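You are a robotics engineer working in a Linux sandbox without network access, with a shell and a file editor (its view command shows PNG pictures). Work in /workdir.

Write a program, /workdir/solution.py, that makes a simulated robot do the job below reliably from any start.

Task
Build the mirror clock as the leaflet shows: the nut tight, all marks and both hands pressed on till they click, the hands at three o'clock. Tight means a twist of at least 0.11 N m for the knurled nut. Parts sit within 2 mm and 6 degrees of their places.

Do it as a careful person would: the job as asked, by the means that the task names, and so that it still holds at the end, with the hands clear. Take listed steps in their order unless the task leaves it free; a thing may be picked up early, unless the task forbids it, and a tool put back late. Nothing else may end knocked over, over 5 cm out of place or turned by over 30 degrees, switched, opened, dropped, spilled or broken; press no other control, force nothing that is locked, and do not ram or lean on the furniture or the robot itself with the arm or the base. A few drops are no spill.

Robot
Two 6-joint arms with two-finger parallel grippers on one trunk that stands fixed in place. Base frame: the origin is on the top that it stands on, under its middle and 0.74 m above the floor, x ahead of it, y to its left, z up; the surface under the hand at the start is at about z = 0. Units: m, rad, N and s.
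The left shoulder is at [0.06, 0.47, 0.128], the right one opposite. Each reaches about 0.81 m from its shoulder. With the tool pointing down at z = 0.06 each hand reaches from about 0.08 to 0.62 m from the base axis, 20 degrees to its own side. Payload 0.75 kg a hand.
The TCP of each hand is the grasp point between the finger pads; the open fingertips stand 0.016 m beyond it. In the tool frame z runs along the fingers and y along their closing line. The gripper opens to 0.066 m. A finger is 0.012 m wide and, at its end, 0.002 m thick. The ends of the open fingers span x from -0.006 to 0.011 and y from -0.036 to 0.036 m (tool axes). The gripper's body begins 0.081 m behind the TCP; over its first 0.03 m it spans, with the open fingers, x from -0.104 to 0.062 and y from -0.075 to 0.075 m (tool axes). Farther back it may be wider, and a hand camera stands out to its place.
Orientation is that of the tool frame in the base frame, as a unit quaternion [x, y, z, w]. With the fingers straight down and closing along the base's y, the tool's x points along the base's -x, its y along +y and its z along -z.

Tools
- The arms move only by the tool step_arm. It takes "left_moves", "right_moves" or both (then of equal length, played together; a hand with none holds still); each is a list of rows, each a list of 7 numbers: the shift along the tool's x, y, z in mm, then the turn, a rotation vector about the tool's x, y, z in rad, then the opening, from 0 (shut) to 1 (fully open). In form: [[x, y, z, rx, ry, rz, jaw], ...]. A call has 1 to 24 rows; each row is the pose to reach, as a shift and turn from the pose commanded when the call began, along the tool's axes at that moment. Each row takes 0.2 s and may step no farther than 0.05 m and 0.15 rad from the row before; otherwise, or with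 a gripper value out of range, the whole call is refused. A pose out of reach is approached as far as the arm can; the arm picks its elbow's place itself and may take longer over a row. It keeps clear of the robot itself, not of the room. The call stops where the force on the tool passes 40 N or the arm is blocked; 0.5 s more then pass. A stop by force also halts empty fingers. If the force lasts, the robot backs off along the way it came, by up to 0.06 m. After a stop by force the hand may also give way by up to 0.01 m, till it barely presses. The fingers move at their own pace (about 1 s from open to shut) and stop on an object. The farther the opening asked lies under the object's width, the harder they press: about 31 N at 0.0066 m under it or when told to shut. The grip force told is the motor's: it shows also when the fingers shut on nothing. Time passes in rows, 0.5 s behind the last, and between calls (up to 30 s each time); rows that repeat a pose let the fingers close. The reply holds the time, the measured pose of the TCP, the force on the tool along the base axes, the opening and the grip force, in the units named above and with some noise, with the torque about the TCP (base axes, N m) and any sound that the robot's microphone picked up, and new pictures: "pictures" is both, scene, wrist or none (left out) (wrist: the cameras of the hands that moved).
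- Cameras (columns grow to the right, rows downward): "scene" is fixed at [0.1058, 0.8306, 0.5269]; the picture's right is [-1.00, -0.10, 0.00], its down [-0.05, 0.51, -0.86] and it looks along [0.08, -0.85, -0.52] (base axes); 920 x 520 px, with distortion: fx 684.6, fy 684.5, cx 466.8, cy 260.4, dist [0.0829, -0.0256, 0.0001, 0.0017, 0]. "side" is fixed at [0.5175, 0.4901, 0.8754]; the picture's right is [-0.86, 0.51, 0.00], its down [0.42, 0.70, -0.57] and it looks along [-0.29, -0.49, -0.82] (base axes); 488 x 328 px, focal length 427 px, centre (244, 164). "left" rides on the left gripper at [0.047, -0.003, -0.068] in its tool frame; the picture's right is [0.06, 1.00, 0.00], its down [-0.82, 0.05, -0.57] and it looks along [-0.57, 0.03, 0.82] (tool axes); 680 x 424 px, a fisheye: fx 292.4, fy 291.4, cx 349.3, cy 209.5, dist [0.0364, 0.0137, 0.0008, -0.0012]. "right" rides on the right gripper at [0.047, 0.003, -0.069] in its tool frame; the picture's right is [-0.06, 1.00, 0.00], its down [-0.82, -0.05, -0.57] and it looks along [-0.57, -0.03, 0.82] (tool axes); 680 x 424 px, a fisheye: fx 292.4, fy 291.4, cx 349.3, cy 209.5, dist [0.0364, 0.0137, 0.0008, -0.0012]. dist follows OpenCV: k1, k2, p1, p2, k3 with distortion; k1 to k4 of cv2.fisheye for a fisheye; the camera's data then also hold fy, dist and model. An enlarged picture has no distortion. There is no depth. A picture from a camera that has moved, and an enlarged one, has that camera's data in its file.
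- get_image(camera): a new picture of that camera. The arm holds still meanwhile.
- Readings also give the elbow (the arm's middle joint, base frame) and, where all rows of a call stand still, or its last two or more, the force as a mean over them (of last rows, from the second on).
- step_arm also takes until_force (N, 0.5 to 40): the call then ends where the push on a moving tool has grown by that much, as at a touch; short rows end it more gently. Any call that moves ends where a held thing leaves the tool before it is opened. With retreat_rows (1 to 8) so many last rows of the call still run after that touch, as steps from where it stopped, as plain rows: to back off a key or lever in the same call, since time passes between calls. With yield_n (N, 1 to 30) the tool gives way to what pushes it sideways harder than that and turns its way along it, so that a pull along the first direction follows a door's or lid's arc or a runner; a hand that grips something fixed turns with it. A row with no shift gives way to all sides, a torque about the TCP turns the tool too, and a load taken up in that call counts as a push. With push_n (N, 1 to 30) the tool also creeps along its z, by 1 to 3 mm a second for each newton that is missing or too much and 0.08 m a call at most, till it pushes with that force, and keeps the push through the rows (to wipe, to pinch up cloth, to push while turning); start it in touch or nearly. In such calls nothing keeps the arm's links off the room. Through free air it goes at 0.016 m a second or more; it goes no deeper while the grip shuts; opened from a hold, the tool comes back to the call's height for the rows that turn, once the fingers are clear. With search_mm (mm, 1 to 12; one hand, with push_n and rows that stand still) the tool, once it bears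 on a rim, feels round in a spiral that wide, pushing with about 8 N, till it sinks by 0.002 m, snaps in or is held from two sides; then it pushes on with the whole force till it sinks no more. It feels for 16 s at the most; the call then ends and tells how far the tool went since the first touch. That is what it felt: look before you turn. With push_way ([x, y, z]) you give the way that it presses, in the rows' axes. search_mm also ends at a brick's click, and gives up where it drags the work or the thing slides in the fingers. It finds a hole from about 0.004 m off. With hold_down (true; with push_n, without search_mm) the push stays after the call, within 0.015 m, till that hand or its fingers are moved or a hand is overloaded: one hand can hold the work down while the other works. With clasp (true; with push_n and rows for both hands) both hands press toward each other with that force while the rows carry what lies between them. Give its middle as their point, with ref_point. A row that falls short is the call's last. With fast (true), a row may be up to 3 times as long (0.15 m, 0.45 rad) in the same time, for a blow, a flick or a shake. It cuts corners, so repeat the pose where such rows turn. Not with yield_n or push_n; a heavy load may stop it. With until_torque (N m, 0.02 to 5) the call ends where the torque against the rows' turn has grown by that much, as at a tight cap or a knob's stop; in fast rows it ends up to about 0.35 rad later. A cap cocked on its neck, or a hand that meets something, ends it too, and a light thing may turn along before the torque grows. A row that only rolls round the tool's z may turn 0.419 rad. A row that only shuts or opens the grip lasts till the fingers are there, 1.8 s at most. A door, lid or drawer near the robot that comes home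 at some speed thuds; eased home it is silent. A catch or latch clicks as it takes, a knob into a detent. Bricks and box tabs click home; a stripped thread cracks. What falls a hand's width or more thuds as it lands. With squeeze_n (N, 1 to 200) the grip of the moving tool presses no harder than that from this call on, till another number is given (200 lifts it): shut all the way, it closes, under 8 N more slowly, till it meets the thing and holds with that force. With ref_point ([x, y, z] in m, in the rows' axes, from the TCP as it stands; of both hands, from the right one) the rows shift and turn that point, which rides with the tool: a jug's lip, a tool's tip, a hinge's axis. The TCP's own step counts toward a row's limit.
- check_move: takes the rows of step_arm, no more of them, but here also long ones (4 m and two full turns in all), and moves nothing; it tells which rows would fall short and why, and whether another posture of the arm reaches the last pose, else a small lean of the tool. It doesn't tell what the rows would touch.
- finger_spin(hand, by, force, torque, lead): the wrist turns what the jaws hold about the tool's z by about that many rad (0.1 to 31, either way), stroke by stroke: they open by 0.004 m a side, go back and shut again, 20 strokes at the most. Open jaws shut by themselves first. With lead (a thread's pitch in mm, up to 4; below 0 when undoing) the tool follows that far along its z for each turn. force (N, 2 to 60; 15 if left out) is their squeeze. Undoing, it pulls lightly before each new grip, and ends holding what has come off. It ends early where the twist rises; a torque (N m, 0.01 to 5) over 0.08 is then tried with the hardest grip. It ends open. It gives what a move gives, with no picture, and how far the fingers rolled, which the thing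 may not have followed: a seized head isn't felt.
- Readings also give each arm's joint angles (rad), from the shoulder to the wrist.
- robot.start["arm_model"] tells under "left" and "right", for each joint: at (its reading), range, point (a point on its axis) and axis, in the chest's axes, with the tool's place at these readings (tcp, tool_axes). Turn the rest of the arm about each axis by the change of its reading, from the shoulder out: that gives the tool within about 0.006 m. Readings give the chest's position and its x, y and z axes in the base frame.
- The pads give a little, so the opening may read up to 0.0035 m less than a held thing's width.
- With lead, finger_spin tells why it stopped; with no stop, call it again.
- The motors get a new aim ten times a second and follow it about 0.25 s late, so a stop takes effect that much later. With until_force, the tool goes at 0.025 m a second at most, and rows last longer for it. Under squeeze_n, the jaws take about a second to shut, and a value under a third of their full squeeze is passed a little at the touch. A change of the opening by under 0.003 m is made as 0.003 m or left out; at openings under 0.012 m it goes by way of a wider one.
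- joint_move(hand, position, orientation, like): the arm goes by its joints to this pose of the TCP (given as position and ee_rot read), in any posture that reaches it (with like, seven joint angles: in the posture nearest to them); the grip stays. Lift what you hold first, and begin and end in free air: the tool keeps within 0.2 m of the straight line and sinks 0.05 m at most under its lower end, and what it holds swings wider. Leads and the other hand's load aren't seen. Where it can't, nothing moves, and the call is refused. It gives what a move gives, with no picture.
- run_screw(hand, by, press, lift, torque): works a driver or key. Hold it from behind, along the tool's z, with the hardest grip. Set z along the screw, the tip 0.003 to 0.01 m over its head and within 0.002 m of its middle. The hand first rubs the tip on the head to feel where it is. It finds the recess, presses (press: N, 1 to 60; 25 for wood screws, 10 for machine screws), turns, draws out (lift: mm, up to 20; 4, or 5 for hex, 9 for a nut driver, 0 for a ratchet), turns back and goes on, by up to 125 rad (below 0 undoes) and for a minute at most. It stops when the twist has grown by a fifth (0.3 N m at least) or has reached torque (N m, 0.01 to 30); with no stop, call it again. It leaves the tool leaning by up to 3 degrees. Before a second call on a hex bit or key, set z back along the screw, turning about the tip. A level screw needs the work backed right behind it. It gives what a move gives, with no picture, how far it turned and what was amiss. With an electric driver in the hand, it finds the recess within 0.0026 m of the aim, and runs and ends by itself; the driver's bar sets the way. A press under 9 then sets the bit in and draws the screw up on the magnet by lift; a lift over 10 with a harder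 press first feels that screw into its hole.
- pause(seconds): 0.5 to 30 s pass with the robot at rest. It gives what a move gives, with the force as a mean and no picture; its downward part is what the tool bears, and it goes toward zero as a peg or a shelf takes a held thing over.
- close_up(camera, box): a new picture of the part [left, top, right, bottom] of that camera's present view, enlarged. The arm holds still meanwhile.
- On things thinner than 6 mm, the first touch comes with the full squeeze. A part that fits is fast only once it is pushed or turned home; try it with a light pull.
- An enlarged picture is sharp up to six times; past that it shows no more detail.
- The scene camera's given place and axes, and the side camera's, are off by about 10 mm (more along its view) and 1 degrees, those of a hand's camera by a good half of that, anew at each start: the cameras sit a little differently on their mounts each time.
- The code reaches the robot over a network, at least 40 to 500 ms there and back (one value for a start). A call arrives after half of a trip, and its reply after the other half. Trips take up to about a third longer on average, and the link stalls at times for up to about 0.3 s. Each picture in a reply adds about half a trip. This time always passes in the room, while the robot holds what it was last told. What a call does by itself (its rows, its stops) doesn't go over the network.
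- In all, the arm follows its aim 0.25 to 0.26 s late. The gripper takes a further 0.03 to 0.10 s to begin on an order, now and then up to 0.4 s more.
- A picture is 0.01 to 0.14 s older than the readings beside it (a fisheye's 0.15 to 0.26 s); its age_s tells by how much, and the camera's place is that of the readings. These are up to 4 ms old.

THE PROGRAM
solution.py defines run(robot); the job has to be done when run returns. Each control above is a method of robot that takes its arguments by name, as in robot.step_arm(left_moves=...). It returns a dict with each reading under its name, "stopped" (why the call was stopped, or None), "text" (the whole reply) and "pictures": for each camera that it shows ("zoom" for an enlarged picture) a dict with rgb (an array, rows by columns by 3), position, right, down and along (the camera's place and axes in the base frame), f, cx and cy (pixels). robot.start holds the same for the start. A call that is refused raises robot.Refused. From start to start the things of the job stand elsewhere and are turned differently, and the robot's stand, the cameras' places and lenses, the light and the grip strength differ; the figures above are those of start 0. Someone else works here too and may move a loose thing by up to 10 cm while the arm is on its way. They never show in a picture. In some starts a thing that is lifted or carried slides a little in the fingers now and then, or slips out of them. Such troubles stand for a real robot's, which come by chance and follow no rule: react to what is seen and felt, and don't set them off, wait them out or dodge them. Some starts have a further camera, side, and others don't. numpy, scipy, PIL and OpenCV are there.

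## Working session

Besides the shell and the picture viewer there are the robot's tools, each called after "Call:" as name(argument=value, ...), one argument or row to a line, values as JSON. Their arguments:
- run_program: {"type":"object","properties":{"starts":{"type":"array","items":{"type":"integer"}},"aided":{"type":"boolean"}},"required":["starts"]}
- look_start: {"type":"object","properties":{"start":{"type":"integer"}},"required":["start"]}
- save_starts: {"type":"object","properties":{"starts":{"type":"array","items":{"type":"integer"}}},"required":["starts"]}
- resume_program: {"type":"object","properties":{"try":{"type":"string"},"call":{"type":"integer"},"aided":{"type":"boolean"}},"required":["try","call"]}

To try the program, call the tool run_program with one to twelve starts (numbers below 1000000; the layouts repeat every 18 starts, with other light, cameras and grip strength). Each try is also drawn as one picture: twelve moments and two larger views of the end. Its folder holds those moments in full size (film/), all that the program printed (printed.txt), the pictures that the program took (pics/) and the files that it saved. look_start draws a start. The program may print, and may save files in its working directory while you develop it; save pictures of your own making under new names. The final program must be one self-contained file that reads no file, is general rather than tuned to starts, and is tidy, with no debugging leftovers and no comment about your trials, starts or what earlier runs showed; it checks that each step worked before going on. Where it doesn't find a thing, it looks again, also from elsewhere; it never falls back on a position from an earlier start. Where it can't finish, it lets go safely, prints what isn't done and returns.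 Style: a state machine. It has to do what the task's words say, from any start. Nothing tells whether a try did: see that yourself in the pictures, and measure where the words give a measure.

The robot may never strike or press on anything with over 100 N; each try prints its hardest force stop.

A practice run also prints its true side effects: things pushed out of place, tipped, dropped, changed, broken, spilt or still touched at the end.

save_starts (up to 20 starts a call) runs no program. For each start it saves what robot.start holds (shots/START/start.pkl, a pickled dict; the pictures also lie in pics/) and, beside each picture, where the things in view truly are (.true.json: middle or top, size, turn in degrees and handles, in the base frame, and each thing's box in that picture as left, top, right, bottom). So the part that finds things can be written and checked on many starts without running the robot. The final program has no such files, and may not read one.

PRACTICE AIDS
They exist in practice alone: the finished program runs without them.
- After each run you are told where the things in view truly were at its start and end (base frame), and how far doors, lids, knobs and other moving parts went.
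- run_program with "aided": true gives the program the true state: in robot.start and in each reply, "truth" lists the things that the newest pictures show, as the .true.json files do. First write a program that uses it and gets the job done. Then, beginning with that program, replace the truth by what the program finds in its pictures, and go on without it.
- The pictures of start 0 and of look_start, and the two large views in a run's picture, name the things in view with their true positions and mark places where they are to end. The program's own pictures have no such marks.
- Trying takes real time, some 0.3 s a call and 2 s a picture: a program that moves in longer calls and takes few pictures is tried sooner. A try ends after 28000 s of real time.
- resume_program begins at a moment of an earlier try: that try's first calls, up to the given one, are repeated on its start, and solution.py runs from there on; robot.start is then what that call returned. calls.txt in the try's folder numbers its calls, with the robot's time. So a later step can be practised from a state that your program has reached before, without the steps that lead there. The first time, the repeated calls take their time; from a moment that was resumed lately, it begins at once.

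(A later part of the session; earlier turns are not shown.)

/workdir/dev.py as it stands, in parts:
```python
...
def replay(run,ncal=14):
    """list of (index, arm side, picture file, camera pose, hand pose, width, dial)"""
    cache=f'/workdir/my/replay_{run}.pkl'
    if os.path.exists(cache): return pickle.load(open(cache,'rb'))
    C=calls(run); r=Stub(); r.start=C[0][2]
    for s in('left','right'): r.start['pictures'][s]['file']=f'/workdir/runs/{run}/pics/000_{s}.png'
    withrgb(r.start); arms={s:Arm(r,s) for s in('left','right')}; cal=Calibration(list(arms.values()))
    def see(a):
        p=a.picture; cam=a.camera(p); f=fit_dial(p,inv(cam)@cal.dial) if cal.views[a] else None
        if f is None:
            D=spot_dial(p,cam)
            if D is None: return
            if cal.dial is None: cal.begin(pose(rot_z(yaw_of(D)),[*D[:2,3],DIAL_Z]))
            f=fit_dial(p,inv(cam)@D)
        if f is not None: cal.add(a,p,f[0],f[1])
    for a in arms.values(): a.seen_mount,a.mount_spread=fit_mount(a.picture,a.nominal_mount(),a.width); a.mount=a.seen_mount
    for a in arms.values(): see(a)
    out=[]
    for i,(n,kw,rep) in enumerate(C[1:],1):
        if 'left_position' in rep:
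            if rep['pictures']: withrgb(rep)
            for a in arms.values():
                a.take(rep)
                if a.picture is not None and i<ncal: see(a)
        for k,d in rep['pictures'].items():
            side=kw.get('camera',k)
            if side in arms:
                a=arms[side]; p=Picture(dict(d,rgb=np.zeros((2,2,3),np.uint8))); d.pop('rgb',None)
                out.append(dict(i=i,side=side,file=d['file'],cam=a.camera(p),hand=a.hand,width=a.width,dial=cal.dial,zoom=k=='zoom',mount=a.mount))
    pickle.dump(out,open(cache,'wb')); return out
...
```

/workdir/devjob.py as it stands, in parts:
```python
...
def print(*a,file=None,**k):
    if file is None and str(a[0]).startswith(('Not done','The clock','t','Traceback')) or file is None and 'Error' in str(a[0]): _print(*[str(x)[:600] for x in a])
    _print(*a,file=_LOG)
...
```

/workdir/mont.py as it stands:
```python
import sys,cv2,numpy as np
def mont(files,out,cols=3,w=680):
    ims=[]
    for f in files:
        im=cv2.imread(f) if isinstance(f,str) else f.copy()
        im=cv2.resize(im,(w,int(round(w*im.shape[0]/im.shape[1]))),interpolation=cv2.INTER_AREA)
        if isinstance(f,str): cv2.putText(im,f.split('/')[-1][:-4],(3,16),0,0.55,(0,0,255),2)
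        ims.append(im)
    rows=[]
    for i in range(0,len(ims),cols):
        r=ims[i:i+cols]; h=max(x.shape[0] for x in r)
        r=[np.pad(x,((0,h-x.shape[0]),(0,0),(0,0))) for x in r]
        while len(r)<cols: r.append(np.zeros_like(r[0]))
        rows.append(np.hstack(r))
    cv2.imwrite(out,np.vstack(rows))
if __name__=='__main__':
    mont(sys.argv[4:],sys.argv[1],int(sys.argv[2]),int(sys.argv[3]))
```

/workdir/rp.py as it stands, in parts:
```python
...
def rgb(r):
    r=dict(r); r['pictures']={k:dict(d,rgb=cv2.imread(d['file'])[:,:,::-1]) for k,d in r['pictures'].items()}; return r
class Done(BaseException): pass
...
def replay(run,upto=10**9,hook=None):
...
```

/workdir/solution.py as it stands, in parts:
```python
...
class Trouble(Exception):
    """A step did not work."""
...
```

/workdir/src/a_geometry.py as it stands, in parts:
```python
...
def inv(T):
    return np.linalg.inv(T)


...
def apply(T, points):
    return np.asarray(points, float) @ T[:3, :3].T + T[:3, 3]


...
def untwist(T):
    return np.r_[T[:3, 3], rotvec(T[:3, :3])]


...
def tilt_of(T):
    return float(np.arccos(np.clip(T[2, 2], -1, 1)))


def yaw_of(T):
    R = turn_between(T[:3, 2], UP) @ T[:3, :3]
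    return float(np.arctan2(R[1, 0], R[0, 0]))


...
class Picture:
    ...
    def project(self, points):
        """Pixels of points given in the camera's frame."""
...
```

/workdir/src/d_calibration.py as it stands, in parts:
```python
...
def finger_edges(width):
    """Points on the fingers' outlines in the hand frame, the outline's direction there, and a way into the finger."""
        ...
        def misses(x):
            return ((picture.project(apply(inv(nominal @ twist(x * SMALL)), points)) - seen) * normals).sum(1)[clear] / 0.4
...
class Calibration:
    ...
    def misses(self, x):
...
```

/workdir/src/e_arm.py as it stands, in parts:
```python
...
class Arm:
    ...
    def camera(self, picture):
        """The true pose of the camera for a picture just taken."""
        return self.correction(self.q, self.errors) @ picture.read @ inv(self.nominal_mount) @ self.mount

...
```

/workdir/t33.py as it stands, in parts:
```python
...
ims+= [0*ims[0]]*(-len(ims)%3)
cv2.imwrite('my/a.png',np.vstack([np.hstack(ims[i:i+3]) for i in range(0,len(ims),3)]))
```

Call:
run_program(
  starts=[18,19,20,23,24,25,26,27,29,31,32,34],
)

```text
start 18: the program ran to its end; ended at 1272 s after 787 calls; force stops 0; side effects: none; picture: runs/016_start18/film.png
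truly, at the start (base frame, m): centre rosette middle [0.378, 0.243, 0.013], turned -49.0 degrees; yellow round mark middle [0.259, -0.241, 0.016], turned -152.0 degrees; green round mark middle [0.287, -0.365, 0.011], turned -179.0 degrees; red diamond mark middle [0.32, -0.182, 0.016], turned -39.0 degrees; green round mark middle [0.157, -0.161, 0.011], turned -91.0 degrees; yellow round mark middle [0.165, -0.278, 0.012], turned -74.0 degrees; red diamond mark middle [0.215, -0.24, 0.016], turned 12.0 degrees; yellow round mark middle [0.272, 0.162, 0.016], turned 29.0 degrees; green round mark middle [0.27, 0.22, 0.016], turned 46.0 degrees; red diamond mark middle [0.158, 0.359, 0.008], turned -61.0 degrees; green round mark middle [0.117, 0.213, 0.008], turned 60.0 degrees; yellow round mark middle [0.218, 0.183, 0.016], turned 1.0 degrees; red diamond mark middle [0.115, 0.106, 0.008], turned -130.0 degrees; knurled nut middle [0.374, -0.329, 0.013], turned 102.0 degrees; hour hand middle [0.372, 0.149, 0.013], turned 147.0 degrees; minute hand middle [0.399, -0.248, 0.015], turned 155.0 degrees
truly, at the end (base frame, m): centre rosette middle [0.306, -0.008, 0.041], turned -90.0 degrees; yellow round mark middle [0.39, -0.057, 0.039], turned -157.0 degrees; green round mark middle [0.355, -0.092, 0.039], turned 49.0 degrees; red diamond mark middle [0.403, -0.008, 0.039], turned 1.0 degrees; green round mark middle [0.258, -0.092, 0.039], turned -129.0 degrees; yellow round mark middle [0.222, -0.057, 0.039], turned -11.0 degrees; red diamond mark middle [0.306, -0.105, 0.039], turned 90.0 degrees; yellow round mark middle [0.222, 0.04, 0.039], turned 48.0 degrees; green round mark middle [0.257, 0.076, 0.039], turned 42.0 degrees; red diamond mark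 middle [0.209, -0.008, 0.039], turned -180.0 degrees; green round mark middle [0.354, 0.076, 0.039], turned 77.0 degrees; yellow round mark middle [0.39, 0.04, 0.039], turned 5.0 degrees; red diamond mark middle [0.306, 0.089, 0.039], turned -90.0 degrees; knurled nut middle [0.306, -0.008, 0.05], turned 128.0 degrees; hour hand middle [0.306, -0.032, 0.062], turned -90.0 degrees; minute hand middle [0.342, -0.008, 0.073], turned -90.0 degrees
The clock is built.
t1272 calls 787 pics 146

start 19: the program ran to its end; ended at 1067 s after 811 calls; force stops 0; side effects: none; picture: runs/016_start19/film.png
truly, at the start (base frame, m): centre rosette middle [0.285, 0.342, 0.011], turned 59.0 degrees; yellow round mark middle [0.165, -0.214, 0.016], turned 111.0 degrees; green round mark middle [0.193, -0.264, 0.016], turned -115.0 degrees; red diamond mark middle [0.22, -0.182, 0.016], turned -39.0 degrees; green round mark middle [0.118, -0.18, 0.016], turned -22.0 degrees; yellow round mark middle [0.121, -0.271, 0.016], turned 161.0 degrees; red diamond mark middle [0.11, -0.225, 0.016], turned -14.0 degrees; yellow round mark middle [0.172, 0.162, 0.016], turned 29.0 degrees; green round mark middle [0.17, 0.22, 0.016], turned 46.0 degrees; red diamond mark middle [0.173, 0.297, 0.016], turned -23.0 degrees; green round mark middle [0.067, 0.326, 0.012], turned -46.0 degrees; yellow round mark middle [0.093, 0.249, 0.016], turned 129.0 degrees; red diamond mark middle [0.084, 0.155, 0.016], turned -171.0 degrees; knurled nut middle [0.229, -0.348, 0.013], turned 86.0 degrees; hour hand middle [0.293, 0.155, 0.013], turned -135.0 degrees; minute hand middle [0.308, -0.191, 0.015], turned -147.0 degrees
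truly, at the end (base frame, m): centre rosette middle [0.205, -0.013, 0.041], turned 126.0 degrees; yellow round mark middle [0.289, -0.062, 0.039], turned 115.0 degrees; green round mark middle [0.253, -0.098, 0.039], turned -87.0 degrees; red diamond mark middle [0.302, -0.014, 0.039], turned -90.0 degrees; green round mark middle [0.156, -0.097, 0.039], turned -27.0 degrees; yellow round mark middle [0.121, -0.061, 0.039], turned 157.0 degrees; red diamond mark middle [0.204, -0.11, 0.039], turned -90.0 degrees; yellow round mark middle [0.121, 0.036, 0.039], turned 25.0 degrees; green round mark middle [0.254, 0.07, 0.039], turned 49.0 degrees; red diamond mark middle [0.205, 0.084, 0.039], turned 0.0 degrees; green round mark middle [0.157, 0.071, 0.039], turned -120.0 degrees; yellow round mark middle [0.289, 0.035, 0.039], turned 142.0 degrees; red diamond mark middle [0.108, -0.013, 0.039], turned -91.0 degrees; knurled nut middle [0.205, -0.013, 0.05], turned 136.0 degrees; hour hand middle [0.205, -0.037, 0.062], turned -90.0 degrees; minute hand middle [0.241, -0.014, 0.073], turned -90.0 degrees
The clock is built.
t1067 calls 811 pics 164

start 20: the program ran to its end; ended at 1367 s after 1085 calls; force stops 0; side effects: none; picture: runs/016_start20/film.png
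truly, at the start (base frame, m): centre rosette middle [0.375, 0.244, 0.013], turned -153.0 degrees; yellow round mark middle [0.222, -0.242, 0.016], turned -73.0 degrees; green round mark middle [0.251, -0.309, 0.016], turned -4.0 degrees; red diamond mark middle [0.27, -0.182, 0.016], turned -39.0 degrees; green round mark middle [0.172, -0.161, 0.016], turned -154.0 degrees; yellow round mark middle [0.106, -0.338, 0.011], turned -86.0 degrees; red diamond mark middle [0.165, -0.24, 0.016], turned 12.0 degrees; yellow round mark middle [0.198, 0.143, 0.016], turned 57.0 degrees; green round mark middle [0.24, 0.236, 0.016], turned 86.0 degrees; red diamond mark middle [0.22, 0.28, 0.016], turned 63.0 degrees; green round mark middle [-0.006, 0.322, 0.008], turned 106.0 degrees; yellow round mark middle [0.115, 0.223, 0.012], turned 101.0 degrees; red diamond mark middle [0.037, 0.097, 0.008], turned -117.0 degrees; knurled nut middle [0.318, -0.265, 0.013], turned 115.0 degrees; hour hand middle [0.297, 0.192, 0.013], turned -65.0 degrees; minute hand middle [0.388, -0.183, 0.015], turned -75.0 degrees
truly, at the end (base frame, m): centre rosette middle [0.256, -0.01, 0.041], turned 163.0 degrees; yellow round mark middle [0.341, -0.057, 0.039], turned -64.0 degrees; green round mark middle [0.306, -0.093, 0.039], turned -57.0 degrees; red diamond mark middle [0.354, -0.008, 0.039], turned -89.0 degrees; green round mark middle [0.209, -0.094, 0.039], turned 159.0 degrees; yellow round mark middle [0.173, -0.059, 0.039], turned 111.0 degrees; red diamond mark middle [0.258, -0.106, 0.039], turned 1.0 degrees; yellow round mark middle [0.172, 0.038, 0.039], turned 52.0 degrees; green round mark middle [0.304, 0.075, 0.039], turned 88.0 degrees; red diamond mark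 middle [0.16, -0.01, 0.039], turned 90.0 degrees; green round mark middle [0.207, 0.074, 0.039], turned 138.0 degrees; yellow round mark middle [0.34, 0.04, 0.039], turned -133.0 degrees; red diamond mark middle [0.255, 0.088, 0.039], turned -89.0 degrees; knurled nut middle [0.318, -0.265, 0.013], turned 115.0 degrees; hour hand middle [0.297, 0.192, 0.013], turned -65.0 degrees; minute hand middle [0.388, -0.183, 0.015], turned -75.0 degrees
Not done: rosette, nut, hour hand, minute hand
t1367 calls 1085 pics 342

start 23: the program ran to its end; ended at 448 s after 312 calls; force stops 0; side effects: none; picture: runs/016_start23/film.png
truly, at the start (base frame, m): centre rosette middle [0.352, 0.383, 0.012], turned -26.0 degrees; yellow round mark middle [0.272, -0.192, 0.016], turned -73.0 degrees; green round mark middle [0.271, -0.244, 0.016], turned -137.0 degrees; red diamond mark middle [0.339, -0.174, 0.016], turned -97.0 degrees; green round mark middle [0.196, -0.13, 0.016], turned 65.0 degrees; yellow round mark middle [0.205, -0.286, 0.016], turned 0.0 degrees; red diamond mark middle [0.215, -0.19, 0.016], turned 12.0 degrees; yellow round mark middle [0.284, 0.189, 0.016], turned -7.0 degrees; green round mark middle [0.29, 0.253, 0.016], turned 34.0 degrees; red diamond mark middle [0.28, 0.334, 0.016], turned -4.0 degrees; green round mark middle [0.165, 0.358, 0.012], turned -150.0 degrees; yellow round mark middle [0.121, 0.293, 0.008], turned -74.0 degrees; red diamond mark middle [0.164, 0.21, 0.011], turned -48.0 degrees; knurled nut middle [0.32, -0.308, 0.009], turned 164.0 degrees; hour hand middle [0.385, 0.239, 0.013], turned 89.0 degrees; minute hand middle [0.415, -0.163, 0.015], turned -161.0 degrees
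truly, at the end (base frame, m): centre rosette middle [0.352, 0.383, 0.012], turned -26.0 degrees; yellow round mark middle [0.272, -0.192, 0.016], turned -73.0 degrees; green round mark middle [0.271, -0.244, 0.016], turned -137.0 degrees; red diamond mark middle [0.21, 0.04, 0.039], turned -90.0 degrees; green round mark middle [0.196, -0.13, 0.016], turned 65.0 degrees; yellow round mark middle [0.277, -0.013, 0.044], turned 14.0 degrees; red diamond mark middle [0.308, -0.057, 0.039], turned 0.0 degrees; yellow round mark middle [0.284, 0.189, 0.016], turned -7.0 degrees; green round mark middle [0.29, 0.253, 0.016], turned 34.0 degrees; red diamond mark middle [0.404, 0.041, 0.039], turned 0.0 degrees; green round mark middle [0.165, 0.358, 0.012], turned -150.0 degrees; yellow round mark middle [0.121, 0.293, 0.008], turned -74.0 degrees; red diamond mark middle [0.307, 0.137, 0.039], turned -89.0 degrees; knurled nut middle [0.32, -0.307, 0.009], turned 165.0 degrees; hour hand middle [0.385, 0.239, 0.013], turned 89.0 degrees; minute hand middle [0.415, -0.163, 0.014], turned -161.0 degrees
Not done: yellow mark at 1, yellow mark at 5, yellow mark at 7, yellow mark at 11, green mark at 2, green mark at 4, green mark at 8, green mark at 10, rosette, nut, hour hand, minute hand
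t447 calls 312 pics 61

start 24: the program ran to its end; ended at 1083 s after 906 calls; force stops 0; side effects: none; picture: runs/016_start24/film.png
truly, at the start (base frame, m): centre rosette middle [0.368, 0.317, 0.005], turned -2.0 degrees; yellow round mark middle [0.272, -0.292, 0.016], turned -73.0 degrees; green round mark middle [0.29, -0.343, 0.016], turned 90.0 degrees; red diamond mark middle [0.335, -0.262, 0.016], turned -24.0 degrees; green round mark middle [0.193, -0.239, 0.016], turned 61.0 degrees; yellow round mark middle [0.203, -0.372, 0.016], turned 21.0 degrees; red diamond mark middle [0.199, -0.314, 0.016], turned 66.0 degrees; yellow round mark middle [0.272, 0.112, 0.016], turned 29.0 degrees; green round mark middle [0.27, 0.17, 0.016], turned 46.0 degrees; red diamond mark middle [0.27, 0.23, 0.016], turned 63.0 degrees; green round mark middle [0.186, 0.342, 0.008], turned 118.0 degrees; yellow round mark middle [0.041, 0.123, 0.008], turned 36.0 degrees; red diamond mark middle [0.204, 0.149, 0.016], turned 91.0 degrees; knurled nut middle [0.335, -0.33, 0.013], turned -90.0 degrees; hour hand middle [0.378, 0.137, 0.013], turned 6.0 degrees; minute hand middle [0.41, -0.257, 0.015], turned 126.0 degrees
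truly, at the end (base frame, m): centre rosette middle [0.306, -0.059, 0.041], turned -54.0 degrees; yellow round mark middle [0.39, -0.106, 0.039], turned -16.0 degrees; green round mark middle [0.258, -0.143, 0.039], turned 106.0 degrees; red diamond mark middle [0.403, -0.058, 0.039], turned 1.0 degrees; green round mark middle [0.355, -0.142, 0.039], turned 4.0 degrees; yellow round mark middle [0.222, -0.108, 0.039], turned 46.0 degrees; red diamond mark middle [0.306, -0.156, 0.039], turned 90.0 degrees; yellow round mark middle [0.221, -0.011, 0.039], turned 27.0 degrees; green round mark middle [0.257, 0.025, 0.039], turned 38.0 degrees; red diamond mark middle [0.209, -0.059, 0.039], turned 90.0 degrees; green round mark middle [0.354, 0.026, 0.039], turned 119.0 degrees; yellow round mark middle [0.389, -0.009, 0.039], turned 144.0 degrees; red diamond mark middle [0.305, 0.038, 0.039], turned 91.0 degrees; knurled nut middle [0.306, -0.059, 0.05], turned -76.0 degrees; hour hand middle [0.306, -0.082, 0.062], turned -90.0 degrees; minute hand middle [0.341, -0.056, 0.073], turned -85.0 degrees
The clock is built.
t1083 calls 906 pics 148

start 25: the program ran to its end; ended at 889 s after 742 calls; force stops 0; side effects: none; picture: runs/016_start25/film.png
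truly, at the start (base frame, m): centre rosette middle [0.324, 0.349, 0.01], turned 21.0 degrees; yellow round mark middle [0.234, -0.254, 0.016], turned 22.0 degrees; green round mark middle [0.224, -0.302, 0.016], turned -56.0 degrees; red diamond mark middle [0.288, -0.185, 0.016], turned -97.0 degrees; green round mark middle [0.155, -0.213, 0.016], turned 20.0 degrees; yellow round mark middle [0.128, -0.359, 0.012], turned -100.0 degrees; red diamond mark middle [0.12, -0.261, 0.014], turned 96.0 degrees; yellow round mark middle [0.222, 0.162, 0.016], turned 29.0 degrees; green round mark middle [0.204, 0.213, 0.016], turned 71.0 degrees; red diamond mark middle [0.191, 0.317, 0.016], turned -87.0 degrees; green round mark middle [0.156, 0.243, 0.016], turned 133.0 degrees; yellow round mark middle [0.015, 0.129, 0.008], turned 120.0 degrees; red diamond mark middle [0.133, 0.16, 0.016], turned -170.0 degrees; knurled nut middle [0.313, -0.312, 0.013], turned -155.0 degrees; hour hand middle [0.3, 0.18, 0.013], turned -41.0 degrees; minute hand middle [0.388, -0.212, 0.015], turned -135.0 degrees
truly, at the end (base frame, m): centre rosette middle [0.252, -0.019, 0.041], turned -128.0 degrees; yellow round mark middle [0.335, -0.07, 0.039], turned 23.0 degrees; green round mark middle [0.299, -0.104, 0.039], turned -51.0 degrees; red diamond mark middle [0.349, -0.022, 0.039], turned -91.0 degrees; green round mark middle [0.202, -0.102, 0.039], turned 24.0 degrees; yellow round mark middle [0.167, -0.066, 0.039], turned -63.0 degrees; red diamond mark middle [0.25, -0.116, 0.039], turned -1.0 degrees; yellow round mark middle [0.17, 0.031, 0.039], turned 31.0 degrees; green round mark middle [0.303, 0.064, 0.039], turned 72.0 degrees; red diamond mark middle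 [0.155, -0.017, 0.039], turned -91.0 degrees; green round mark middle [0.206, 0.066, 0.039], turned 128.0 degrees; yellow round mark middle [0.337, 0.027, 0.039], turned 119.0 degrees; red diamond mark middle [0.255, 0.078, 0.039], turned 179.0 degrees; knurled nut middle [0.252, -0.019, 0.05], turned -133.0 degrees; hour hand middle [0.252, -0.043, 0.062], turned -91.0 degrees; minute hand middle [0.288, -0.02, 0.073], turned -91.0 degrees
The clock is built.
t889 calls 742 pics 136

start 26: the program ran to its end; ended at 995 s after 761 calls; force stops 0; side effects: none; picture: runs/016_start26/film.png
truly, at the start (base frame, m): centre rosette middle [0.431, 0.294, 0.013], turned -27.0 degrees; yellow round mark middle [0.272, -0.192, 0.016], turned -73.0 degrees; green round mark middle [0.231, -0.281, 0.016], turned 12.0 degrees; red diamond mark middle [0.343, -0.122, 0.016], turned -179.0 degrees; green round mark middle [0.19, -0.106, 0.016], turned -157.0 degrees; yellow round mark middle [0.165, -0.303, 0.012], turned 156.0 degrees; red diamond mark middle [0.163, -0.151, 0.012], turned 29.0 degrees; yellow round mark middle [0.272, 0.187, 0.016], turned 98.0 degrees; green round mark middle [0.267, 0.291, 0.016], turned -32.0 degrees; red diamond mark middle [0.276, 0.359, 0.016], turned -77.0 degrees; green round mark middle [0.156, 0.375, 0.011], turned -87.0 degrees; yellow round mark middle [0.2, 0.293, 0.016], turned -13.0 degrees; red diamond mark middle [0.065, 0.154, 0.008], turned 163.0 degrees; knurled nut middle [0.313, -0.256, 0.013], turned 106.0 degrees; hour hand middle [0.335, 0.225, 0.013], turned -1.0 degrees; minute hand middle [0.389, -0.141, 0.015], turned -1.0 degrees
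truly, at the end (base frame, m): centre rosette middle [0.301, 0.041, 0.041], turned -90.0 degrees; yellow round mark middle [0.385, -0.008, 0.039], turned -76.0 degrees; green round mark middle [0.35, -0.043, 0.039], turned 19.0 degrees; red diamond mark middle [0.204, 0.04, 0.039], turned -179.0 degrees; green round mark middle [0.253, -0.044, 0.039], turned -166.0 degrees; yellow round mark middle [0.217, -0.008, 0.039], turned 176.0 degrees; red diamond mark middle [0.302, -0.056, 0.039], turned -89.0 degrees; yellow round mark middle [0.217, 0.089, 0.039], turned 95.0 degrees; green round mark middle [0.349, 0.125, 0.039], turned -30.0 degrees; red diamond mark middle [0.398, 0.041, 0.039], turned 180.0 degrees; green round mark middle [0.252, 0.124, 0.039], turned 85.0 degrees; yellow round mark middle [0.385, 0.089, 0.039], turned -8.0 degrees; red diamond mark middle [0.301, 0.138, 0.039], turned 180.0 degrees; knurled nut middle [0.301, 0.041, 0.05], turned 102.0 degrees; hour hand middle [0.3, 0.017, 0.062], turned -93.0 degrees; minute hand middle [0.337, 0.042, 0.073], turned -87.0 degrees
The clock is built.
t995 calls 761 pics 152

start 27: the program ran to its end; ended at 1006 s after 713 calls; force stops 0; side effects: none; picture: runs/016_start27/film.png
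truly, at the start (base frame, m): centre rosette middle [0.429, 0.35, 0.013], turned 175.0 degrees; yellow round mark middle [0.271, -0.178, 0.016], turned 83.0 degrees; green round mark middle [0.295, -0.293, 0.016], turned 138.0 degrees; red diamond mark middle [0.344, -0.136, 0.016], turned -83.0 degrees; green round mark middle [0.182, -0.107, 0.016], turned 85.0 degrees; yellow round mark middle [0.187, -0.266, 0.016], turned -119.0 degrees; red diamond mark middle [0.205, -0.177, 0.016], turned -14.0 degrees; yellow round mark middle [0.28, 0.217, 0.016], turned 83.0 degrees; green round mark middle [0.27, 0.27, 0.016], turned 46.0 degrees; red diamond mark middle [0.28, 0.37, 0.016], turned -132.0 degrees; green round mark middle [0.195, 0.421, 0.008], turned 166.0 degrees; yellow round mark middle [0.149, 0.277, 0.008], turned -122.0 degrees; red diamond mark middle [0.12, 0.152, 0.008], turned 176.0 degrees; knurled nut middle [0.325, -0.195, 0.013], turned 17.0 degrees; hour hand middle [0.344, 0.229, 0.013], turned 157.0 degrees; minute hand middle [0.396, -0.185, 0.015], turned -170.0 degrees
truly, at the end (base frame, m): centre rosette middle [0.307, 0.041, 0.041], turned 162.0 degrees; yellow round mark middle [0.224, -0.009, 0.039], turned 95.0 degrees; green round mark middle [0.259, -0.044, 0.039], turned 160.0 degrees; red diamond mark middle [0.21, 0.04, 0.039], turned -90.0 degrees; green round mark middle [0.356, -0.044, 0.039], turned 84.0 degrees; yellow round mark middle [0.392, -0.008, 0.039], turned -118.0 degrees; red diamond mark middle [0.308, -0.057, 0.039], turned 1.0 degrees; yellow round mark middle [0.391, 0.089, 0.039], turned 82.0 degrees; green round mark middle [0.258, 0.124, 0.039], turned -31.0 degrees; red diamond mark middle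 [0.404, 0.041, 0.039], turned -180.0 degrees; green round mark middle [0.355, 0.124, 0.039], turned 165.0 degrees; yellow round mark middle [0.223, 0.088, 0.039], turned -120.0 degrees; red diamond mark middle [0.307, 0.137, 0.039], turned -180.0 degrees; knurled nut middle [0.307, 0.04, 0.05], turned 17.0 degrees; hour hand middle [0.308, 0.016, 0.062], turned -89.0 degrees; minute hand middle [0.343, 0.04, 0.073], turned -90.0 degrees
The clock is built.
t1006 calls 713 pics 126

start 29: the program ran to its end; ended at 1228 s after 1002 calls; force stops 0; side effects: none; picture: runs/016_start29/film.png
truly, at the start (base frame, m): centre rosette middle [0.427, 0.195, 0.013], turned -176.0 degrees; yellow round mark middle [0.272, -0.342, 0.016], turned -73.0 degrees; green round mark middle [0.232, -0.467, 0.011], turned 177.0 degrees; red diamond mark middle [0.348, -0.274, 0.016], turned -6.0 degrees; green round mark middle [0.213, -0.27, 0.016], turned 97.0 degrees; yellow round mark middle [0.177, -0.466, 0.011], turned -173.0 degrees; red diamond mark middle [0.215, -0.34, 0.016], turned 12.0 degrees; yellow round mark middle [0.272, 0.062, 0.016], turned 29.0 degrees; green round mark middle [0.27, 0.12, 0.016], turned 46.0 degrees; red diamond mark middle [0.27, 0.18, 0.016], turned 63.0 degrees; green round mark middle [0.218, 0.205, 0.016], turned 152.0 degrees; yellow round mark middle [0.115, 0.109, 0.008], turned 101.0 degrees; red diamond mark middle [0.164, 0.095, 0.012], turned -160.0 degrees; knurled nut middle [0.333, -0.454, 0.011], turned -72.0 degrees; hour hand middle [0.325, 0.081, 0.013], turned 117.0 degrees; minute hand middle [0.396, -0.335, 0.015], turned -170.0 degrees
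truly, at the end (base frame, m): centre rosette middle [0.303, -0.118, 0.041], turned -161.0 degrees; yellow round mark middle [0.388, -0.166, 0.039], turned -65.0 degrees; green round mark middle [0.352, -0.202, 0.039], turned -154.0 degrees; red diamond mark middle [0.4, -0.117, 0.039], turned 1.0 degrees; green round mark middle [0.255, -0.203, 0.039], turned 92.0 degrees; yellow round mark middle [0.22, -0.167, 0.039], turned -66.0 degrees; red diamond mark middle [0.304, -0.215, 0.039], turned 1.0 degrees; yellow round mark middle [0.386, -0.069, 0.039], turned 21.0 degrees; green round mark middle [0.254, -0.035, 0.039], turned 40.0 degrees; red diamond mark middle [0.206, -0.119, 0.039], turned 91.0 degrees; green round mark middle [0.351, -0.034, 0.039], turned 153.0 degrees; yellow round mark middle [0.218, -0.07, 0.039], turned 112.0 degrees; red diamond mark middle [0.302, -0.021, 0.039], turned -89.0 degrees; knurled nut middle [0.303, -0.118, 0.05], turned 40.0 degrees; hour hand middle [0.273, -0.044, 0.041], turned 91.0 degrees; minute hand middle [0.396, -0.335, 0.015], turned -170.0 degrees
Not done: hour hand, minute hand
t1228 calls 1002 pics 196

start 31: the program ran to its end; ended at 800 s after 400 calls; force stops 0; side effects: none; picture: runs/016_start31/film.png
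truly, at the start (base frame, m): centre rosette middle [0.421, 0.207, 0.013], turned 165.0 degrees; yellow round mark middle [0.271, -0.256, 0.016], turned -11.0 degrees; green round mark middle [0.283, -0.323, 0.016], turned -78.0 degrees; red diamond mark middle [0.341, -0.215, 0.016], turned 94.0 degrees; green round mark middle [0.218, -0.23, 0.016], turned -22.0 degrees; yellow round mark middle [0.232, -0.317, 0.016], turned -38.0 degrees; red diamond mark middle [0.167, -0.277, 0.013], turned 5.0 degrees; yellow round mark middle [0.272, 0.112, 0.016], turned 29.0 degrees; green round mark middle [0.252, 0.182, 0.016], turned -79.0 degrees; red diamond mark middle [0.275, 0.262, 0.016], turned 175.0 degrees; green round mark middle [0.211, 0.216, 0.016], turned -8.0 degrees; yellow round mark middle [0.086, 0.149, 0.008], turned -173.0 degrees; red diamond mark middle [0.158, 0.054, 0.008], turned -105.0 degrees; knurled nut middle [0.348, -0.293, 0.013], turned 54.0 degrees; hour hand middle [0.41, 0.12, 0.013], turned -42.0 degrees; minute hand middle [0.396, -0.285, 0.015], turned -170.0 degrees
truly, at the end (base frame, m): centre rosette middle [0.421, 0.207, 0.013], turned 165.0 degrees; yellow round mark middle [0.271, -0.256, 0.016], turned -11.0 degrees; green round mark middle [0.283, -0.323, 0.016], turned -78.0 degrees; red diamond mark middle [0.341, -0.215, 0.016], turned 94.0 degrees; green round mark middle [0.218, -0.23, 0.016], turned -22.0 degrees; yellow round mark middle [0.232, -0.317, 0.016], turned -38.0 degrees; red diamond mark middle [0.167, -0.277, 0.013], turned 5.0 degrees; yellow round mark middle [0.272, 0.112, 0.016], turned 29.0 degrees; green round mark middle [0.252, 0.182, 0.016], turned -79.0 degrees; red diamond mark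 middle [0.275, 0.262, 0.016], turned 175.0 degrees; green round mark middle [0.211, 0.216, 0.016], turned -8.0 degrees; yellow round mark middle [0.086, 0.149, 0.008], turned -173.0 degrees; red diamond mark middle [0.158, 0.054, 0.008], turned -105.0 degrees; knurled nut middle [0.348, -0.293, 0.013], turned 54.0 degrees; hour hand middle [0.41, 0.12, 0.013], turned -42.0 degrees; minute hand middle [0.396, -0.285, 0.015], turned -170.0 degrees
Not done: red mark at 12, red mark at 3, red mark at 6, red mark at 9, yellow mark at 1, yellow mark at 5, yellow mark at 7, yellow mark at 11, green mark at 2, green mark at 4, green mark at 8, green mark at 10, rosette, nut, hour hand, minute hand
t800 calls 400 pics 120

start 32: the program ran to its end; ended at 972 s after 768 calls; force stops 0; side effects: none; picture: runs/016_start32/film.png
truly, at the start (base frame, m): centre rosette middle [0.437, 0.287, 0.013], turned -27.0 degrees; yellow round mark middle [0.272, -0.192, 0.016], turned -73.0 degrees; green round mark middle [0.269, -0.279, 0.016], turned 116.0 degrees; red diamond mark middle [0.32, -0.132, 0.016], turned -39.0 degrees; green round mark middle [0.224, -0.118, 0.016], turned -105.0 degrees; yellow round mark middle [0.162, -0.266, 0.011], turned 90.0 degrees; red diamond mark middle [0.215, -0.19, 0.016], turned 12.0 degrees; yellow round mark middle [0.254, 0.227, 0.016], turned 161.0 degrees; green round mark middle [0.27, 0.27, 0.016], turned 46.0 degrees; red diamond mark middle [0.274, 0.379, 0.016], turned -125.0 degrees; green round mark middle [0.204, 0.444, 0.008], turned 9.0 degrees; yellow round mark middle [0.136, 0.219, 0.008], turned 27.0 degrees; red diamond mark middle [0.203, 0.199, 0.016], turned -100.0 degrees;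 knurled nut middle [0.355, -0.271, 0.013], turned 104.0 degrees; hour hand middle [0.358, 0.24, 0.013], turned 70.0 degrees; minute hand middle [0.422, -0.137, 0.015], turned 48.0 degrees
truly, at the end (base frame, m): centre rosette middle [0.308, 0.04, 0.041], turned -53.0 degrees; yellow round mark middle [0.225, -0.011, 0.039], turned -62.0 degrees; green round mark middle [0.358, -0.044, 0.039], turned 120.0 degrees; red diamond mark middle [0.212, 0.037, 0.039], turned 1.0 degrees; green round mark middle [0.261, -0.046, 0.039], turned -105.0 degrees; yellow round mark middle [0.393, -0.008, 0.039], turned -26.0 degrees; red diamond mark middle [0.31, -0.058, 0.039], turned 1.0 degrees; yellow round mark middle [0.224, 0.086, 0.039], turned -174.0 degrees; green round mark middle [0.356, 0.124, 0.039], turned 91.0 degrees; red diamond mark middle [0.406, 0.04, 0.039], turned -179.0 degrees; green round mark middle [0.259, 0.122, 0.039], turned -7.0 degrees; yellow round mark middle [0.392, 0.089, 0.039], turned 50.0 degrees; red diamond mark middle [0.307, 0.136, 0.039], turned -179.0 degrees; knurled nut middle [0.309, 0.039, 0.05], turned 131.0 degrees; hour hand middle [0.309, 0.015, 0.062], turned -89.0 degrees; minute hand middle [0.344, 0.039, 0.073], turned -90.0 degrees
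The clock is built.
t972 calls 768 pics 158

start 34: the program ran to its end; ended at 1058 s after 846 calls; force stops 0; side effects: none; picture: runs/016_start34/film.png
truly, at the start (base frame, m): centre rosette middle [0.399, 0.217, 0.013], turned 97.0 degrees; yellow round mark middle [0.22, -0.204, 0.016], turned 18.0 degrees; green round mark middle [0.192, -0.306, 0.016], turned -130.0 degrees; red diamond mark middle [0.286, -0.177, 0.016], turned 71.0 degrees; green round mark middle [0.163, -0.164, 0.016], turned 7.0 degrees; yellow round mark middle [0.145, -0.291, 0.016], turned 123.0 degrees; red diamond mark middle [0.132, -0.215, 0.016], turned 40.0 degrees; yellow round mark middle [0.222, 0.162, 0.016], turned 29.0 degrees; green round mark middle [0.22, 0.22, 0.016], turned 46.0 degrees; red diamond mark middle [0.185, 0.351, 0.01], turned 3.0 degrees; green round mark middle [0.054, 0.232, 0.008], turned 148.0 degrees; yellow round mark middle [0.162, 0.222, 0.016], turned 97.0 degrees; red diamond mark middle [0.042, 0.124, 0.008], turned 72.0 degrees; knurled nut middle [0.263, -0.257, 0.013], turned 14.0 degrees; hour hand middle [0.328, 0.198, 0.013], turned 99.0 degrees; minute hand middle [0.346, -0.235, 0.015], turned -170.0 degrees
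truly, at the end (base frame, m): centre rosette middle [0.255, -0.019, 0.041], turned 127.0 degrees; yellow round mark middle [0.172, -0.069, 0.039], turned 9.0 degrees; green round mark middle [0.208, -0.104, 0.039], turned -118.0 degrees; red diamond mark middle [0.257, -0.116, 0.039], turned 91.0 degrees; green round mark middle [0.305, -0.103, 0.039], turned -54.0 degrees; yellow round mark middle [0.34, -0.067, 0.039], turned 119.0 degrees; red diamond mark middle [0.158, -0.021, 0.039], turned 1.0 degrees; yellow round mark middle [0.171, 0.028, 0.039], turned 19.0 degrees; green round mark middle [0.206, 0.064, 0.039], turned 54.0 degrees; red diamond mark middle [0.352, -0.018, 0.039], turned -89.0 degrees; green round mark middle [0.303, 0.065, 0.039], turned 162.0 degrees; yellow round mark middle [0.339, 0.03, 0.039], turned 106.0 degrees; red diamond mark middle [0.254, 0.077, 0.039], turned 91.0 degrees; knurled nut middle [0.255, -0.02, 0.05], turned 41.0 degrees; hour hand middle [0.256, -0.043, 0.062], turned -89.0 degrees; minute hand middle [0.291, -0.019, 0.073], turned -89.0 degrees
The clock is built.
t1058 calls 846 pics 162
```

```bash
cd /workdir
cp solution.py my/sol_016.py
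cat > tr.sh <<'E'
#!/bin/bash
# troubles of each run
for d in /workdir/runs/$1_*; do echo "$(basename $d): $(grep '^!!' $d/log.txt | sed -e "s/Trouble(.//; s/')$//; s/^!! //" | cut -c1-70 | sort | uniq -c | sort -rn | sed 's/  */ /g' | tr '\n' ';') down $(grep -c '^== set_down' $d/log.txt) surv $(grep -c '^== survey' $d/log.txt) short $(grep -c 'out of reach,' $d/log.txt) $(grep -h '^cal max' $d/log.txt | head -1| cut -c1-13)"; done
E
chmod +x tr.sh; ./tr.sh 016; grep '^cal' runs/016_start31/log.txt | head -3
```

```text
016_start18:  down 2 surv 1 short 0 cal max 2.5 v
016_start19:  down 0 surv 1 short 0 cal max 3.9 v
016_start20:  1 insert the left arm was stopped (stopped in row 1 (left hand): the hel; down 2 surv 1 short 0 cal max 2.8 v
016_start23:  7 carry the dial is not in sight; down 3 surv 1 short 0 cal max 3.8 v
016_start24:  1 pick the fingers did not close on the part; down 0 surv 1 short 0 cal max 3.2 v
016_start25:  down 0 surv 1 short 0 cal max 1.9 v
016_start26:  1 carry the dial is not in sight; down 2 surv 1 short 0 cal max 3.2 v
016_start27:  down 0 surv 1 short 0 cal max 1.6 v
016_start29:  11 recover the right arm was stopped (out of reach); 1 recover the right arm did not get there; 1 pick the part is out of reach; 1 look the right arm was stopped (out of reach); 1 give_up the right arm was stopped (out of reach); down 5 surv 1 short 15 cal max 3.5 v
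016_start31:  12 calibrate the views of the dial are too few or do not agree; down 0 surv 0 short 0 cal max 18.6 
016_start32:  1 carry the right arm was stopped (out of reach); down 1 surv 1 short 2 cal max 2.5 v
016_start34:  1 insert the part does not go in; down 2 surv 1 short 0 cal max 2.4 v
cal max 18.6 views [5, 5] dial [309.9, -62.5, 36.0] t0.0 y-0.7 [6.6, -23.0, -7.3, 18.7, -27.1, 55.0, 1.7] [-10.3, -1.9, -0.3, 0.7, 17.1, -18.4, -0.3]
cal max 21.5 views [5, 4] dial [306.7, -61.0, 35.9] t0.0 y-0.2 [17.9, -27.3, 0.0, 21.9, -20.1, 75.1, 2.6] [-3.8, -3.5, 2.5, 1.4, 15.2, -20.3, 4.5]
cal max 19.5 views [5, 4] dial [310.5, -63.0, 35.9] t0.0 y-0.7 [13.5, -21.6, -9.8, 15.1, -22.8, 62.3, 3.8] [-12.8, -2.7, 1.2, 1.7, 15.7, -20.9, 4.5]
```

```bash
cd /workdir && cat > c31.py <<'E'
from dev import *
import rp,sys
run=sys.argv[1]
def hook(g,job):
    o=g['Calibration'].agrees
    def ag(s):
        print(np.round(s.misses(s.x).reshape(-1,6),1))
        for a in s.arms: print(a.side,'seen',mm(untwist(inv(a.nominal_mount)@a.seen_mount)),'final',mm(untwist(inv(a.nominal_mount)@a.mount)),mm(np.sqrt(np.diag(a.mount_spread))))
        raise rp.Done()
    g['Calibration'].agrees=ag
    f=g['fit_dial']
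    def fd(p,gs):
        r=f(p,gs); print('fit',None if r is None else (r[2],round(r[3],2),mm(job.arm.camera(p)@r[0])[:3,3],round(np.degrees(yaw_of(job.arm.camera(p)@r[0])),1),round(np.degrees(tilt_of(job.arm.camera(p)@r[0])),1))); return r
    g['fit_dial']=fd
mm=lambda x:np.round(np.asarray(x)*1000,1)
g,job,v=rp.replay(run,hook=hook)
E
python3 c31.py 016_start31; ls runs/016_start31/pics | head -30
```

```text
fit (64, 0.08, array([302.8, -40. ,  13.9]), np.float64(-3.2), np.float64(3.4))
fit (44, 0.08, array([311.6, -54.3,  35.2]), np.float64(-1.0), np.float64(1.0))
fit (83, 0.11, array([306.5, -60.7,  36.9]), np.float64(-2.1), np.float64(0.2))
fit (82, 0.12, array([310.3, -61. ,  36.1]), np.float64(-0.9), np.float64(0.1))
fit (43, 0.09, array([311.8, -60.2,  37.3]), np.float64(-0.8), np.float64(0.1))
fit (78, 0.12, array([308.6, -62.2,  36.3]), np.float64(-0.7), np.float64(0.0))
fit (80, 0.12, array([313.4, -68.6,  38.4]), np.float64(-0.4), np.float64(1.0))
fit (80, 0.1, array([308.7, -72.2,  39.7]), np.float64(-0.4), np.float64(1.7))
fit (41, 0.11, array([319. , -72. ,  39.5]), np.float64(0.3), np.float64(0.7))
fit (74, 0.08, array([314.1, -62.1,  35.7]), np.float64(-0.6), np.float64(0.3))
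[[  0.3   0.1   0.1  -2.1  -0.4  -1.4]
 [  6.6 -10.4  -0.    0.5  -1.4  -0.4]
 [ -0.7 -17.1   2.3  -3.7  -8.3   1.4]
 [ 14.1 -18.6  -0.6   4.4   0.6   3.6]
 [  7.7   0.1  -1.7  -0.2   5.   -0. ]
 [ -0.3   1.5  -1.3   0.8   0.1   0.3]
 [ -0.1  -0.3  -0.    0.    0.   -0.1]
 [  0.2  -0.2  -0.1   0.2  -0.6   0.1]
 [  1.2  -0.1   0.1  -0.6   0.3   0. ]
 [ -0.3   0.2   0.4  -0.1  -0.2  -0.2]]
left seen [  9.1  -7.4 -16.5  -0.2  -4.   26.5] final [  9.9  -7.2 -16.7   3.2 -12.2  25.7] [0.8 0.6 0.4 6.7 7.2 2.3]
right seen [  3.   -3.6 -12.5   6.5   9.4   3.1] final [  3.   -3.7 -12.5   6.1   9.3   3.1] [0.8 0.7 0.4 6.8 6.5 2. ]
000_left.json
000_left.png
000_right.json
000_right.png
000_scene.json
000_scene.png
000_side.json
000_side.png
003_left.json
003_left.png
007_right.json
007_right.png
013_right.json
013_right.png
017_right.json
017_right.png
021_right.json
021_right.png
025_right.json
025_right.png
032_left.json
032_left.png
036_left.json
036_left.png
040_left.json
040_left.png
044_left.json
044_left.png
049_left.json
049_left.png
```

```bash
cd /workdir && cat > c31b.py <<'E'
from dev import *
import rp,sys
run=sys.argv[1]; ims=[]
def hook(g,job):
    f=g['fit_mount']
    def fm(p,nom,w):
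        r=f(p,nom,w); pts=finger_edges(w)[0]
        im=cv2.resize((255*(p.rgb[:,:,::-1]/255.)**0.6).astype(np.uint8),None,fx=3,fy=3,interpolation=cv2.INTER_CUBIC)
        for T,c in((nom,(255,0,0)),(r[0],(0,0,255))):
            for u in p.project(apply(inv(T),pts)): cv2.circle(im,tuple(int(x) for x in (u+.5)*3),2,c,-1)
        ims.append(im[3*130:3*400,3*130:3*560])
        if len(ims)==2: raise rp.Done()
        return r
    g['fit_mount']=fm
rp.replay(run,hook=hook); cv2.imwrite('my/a.png',cv2.resize(np.vstack(ims),None,fx=.75,fy=.75,interpolation=cv2.INTER_AREA))
E
python3 c31b.py 016_start31
```

```text
(no output)
```

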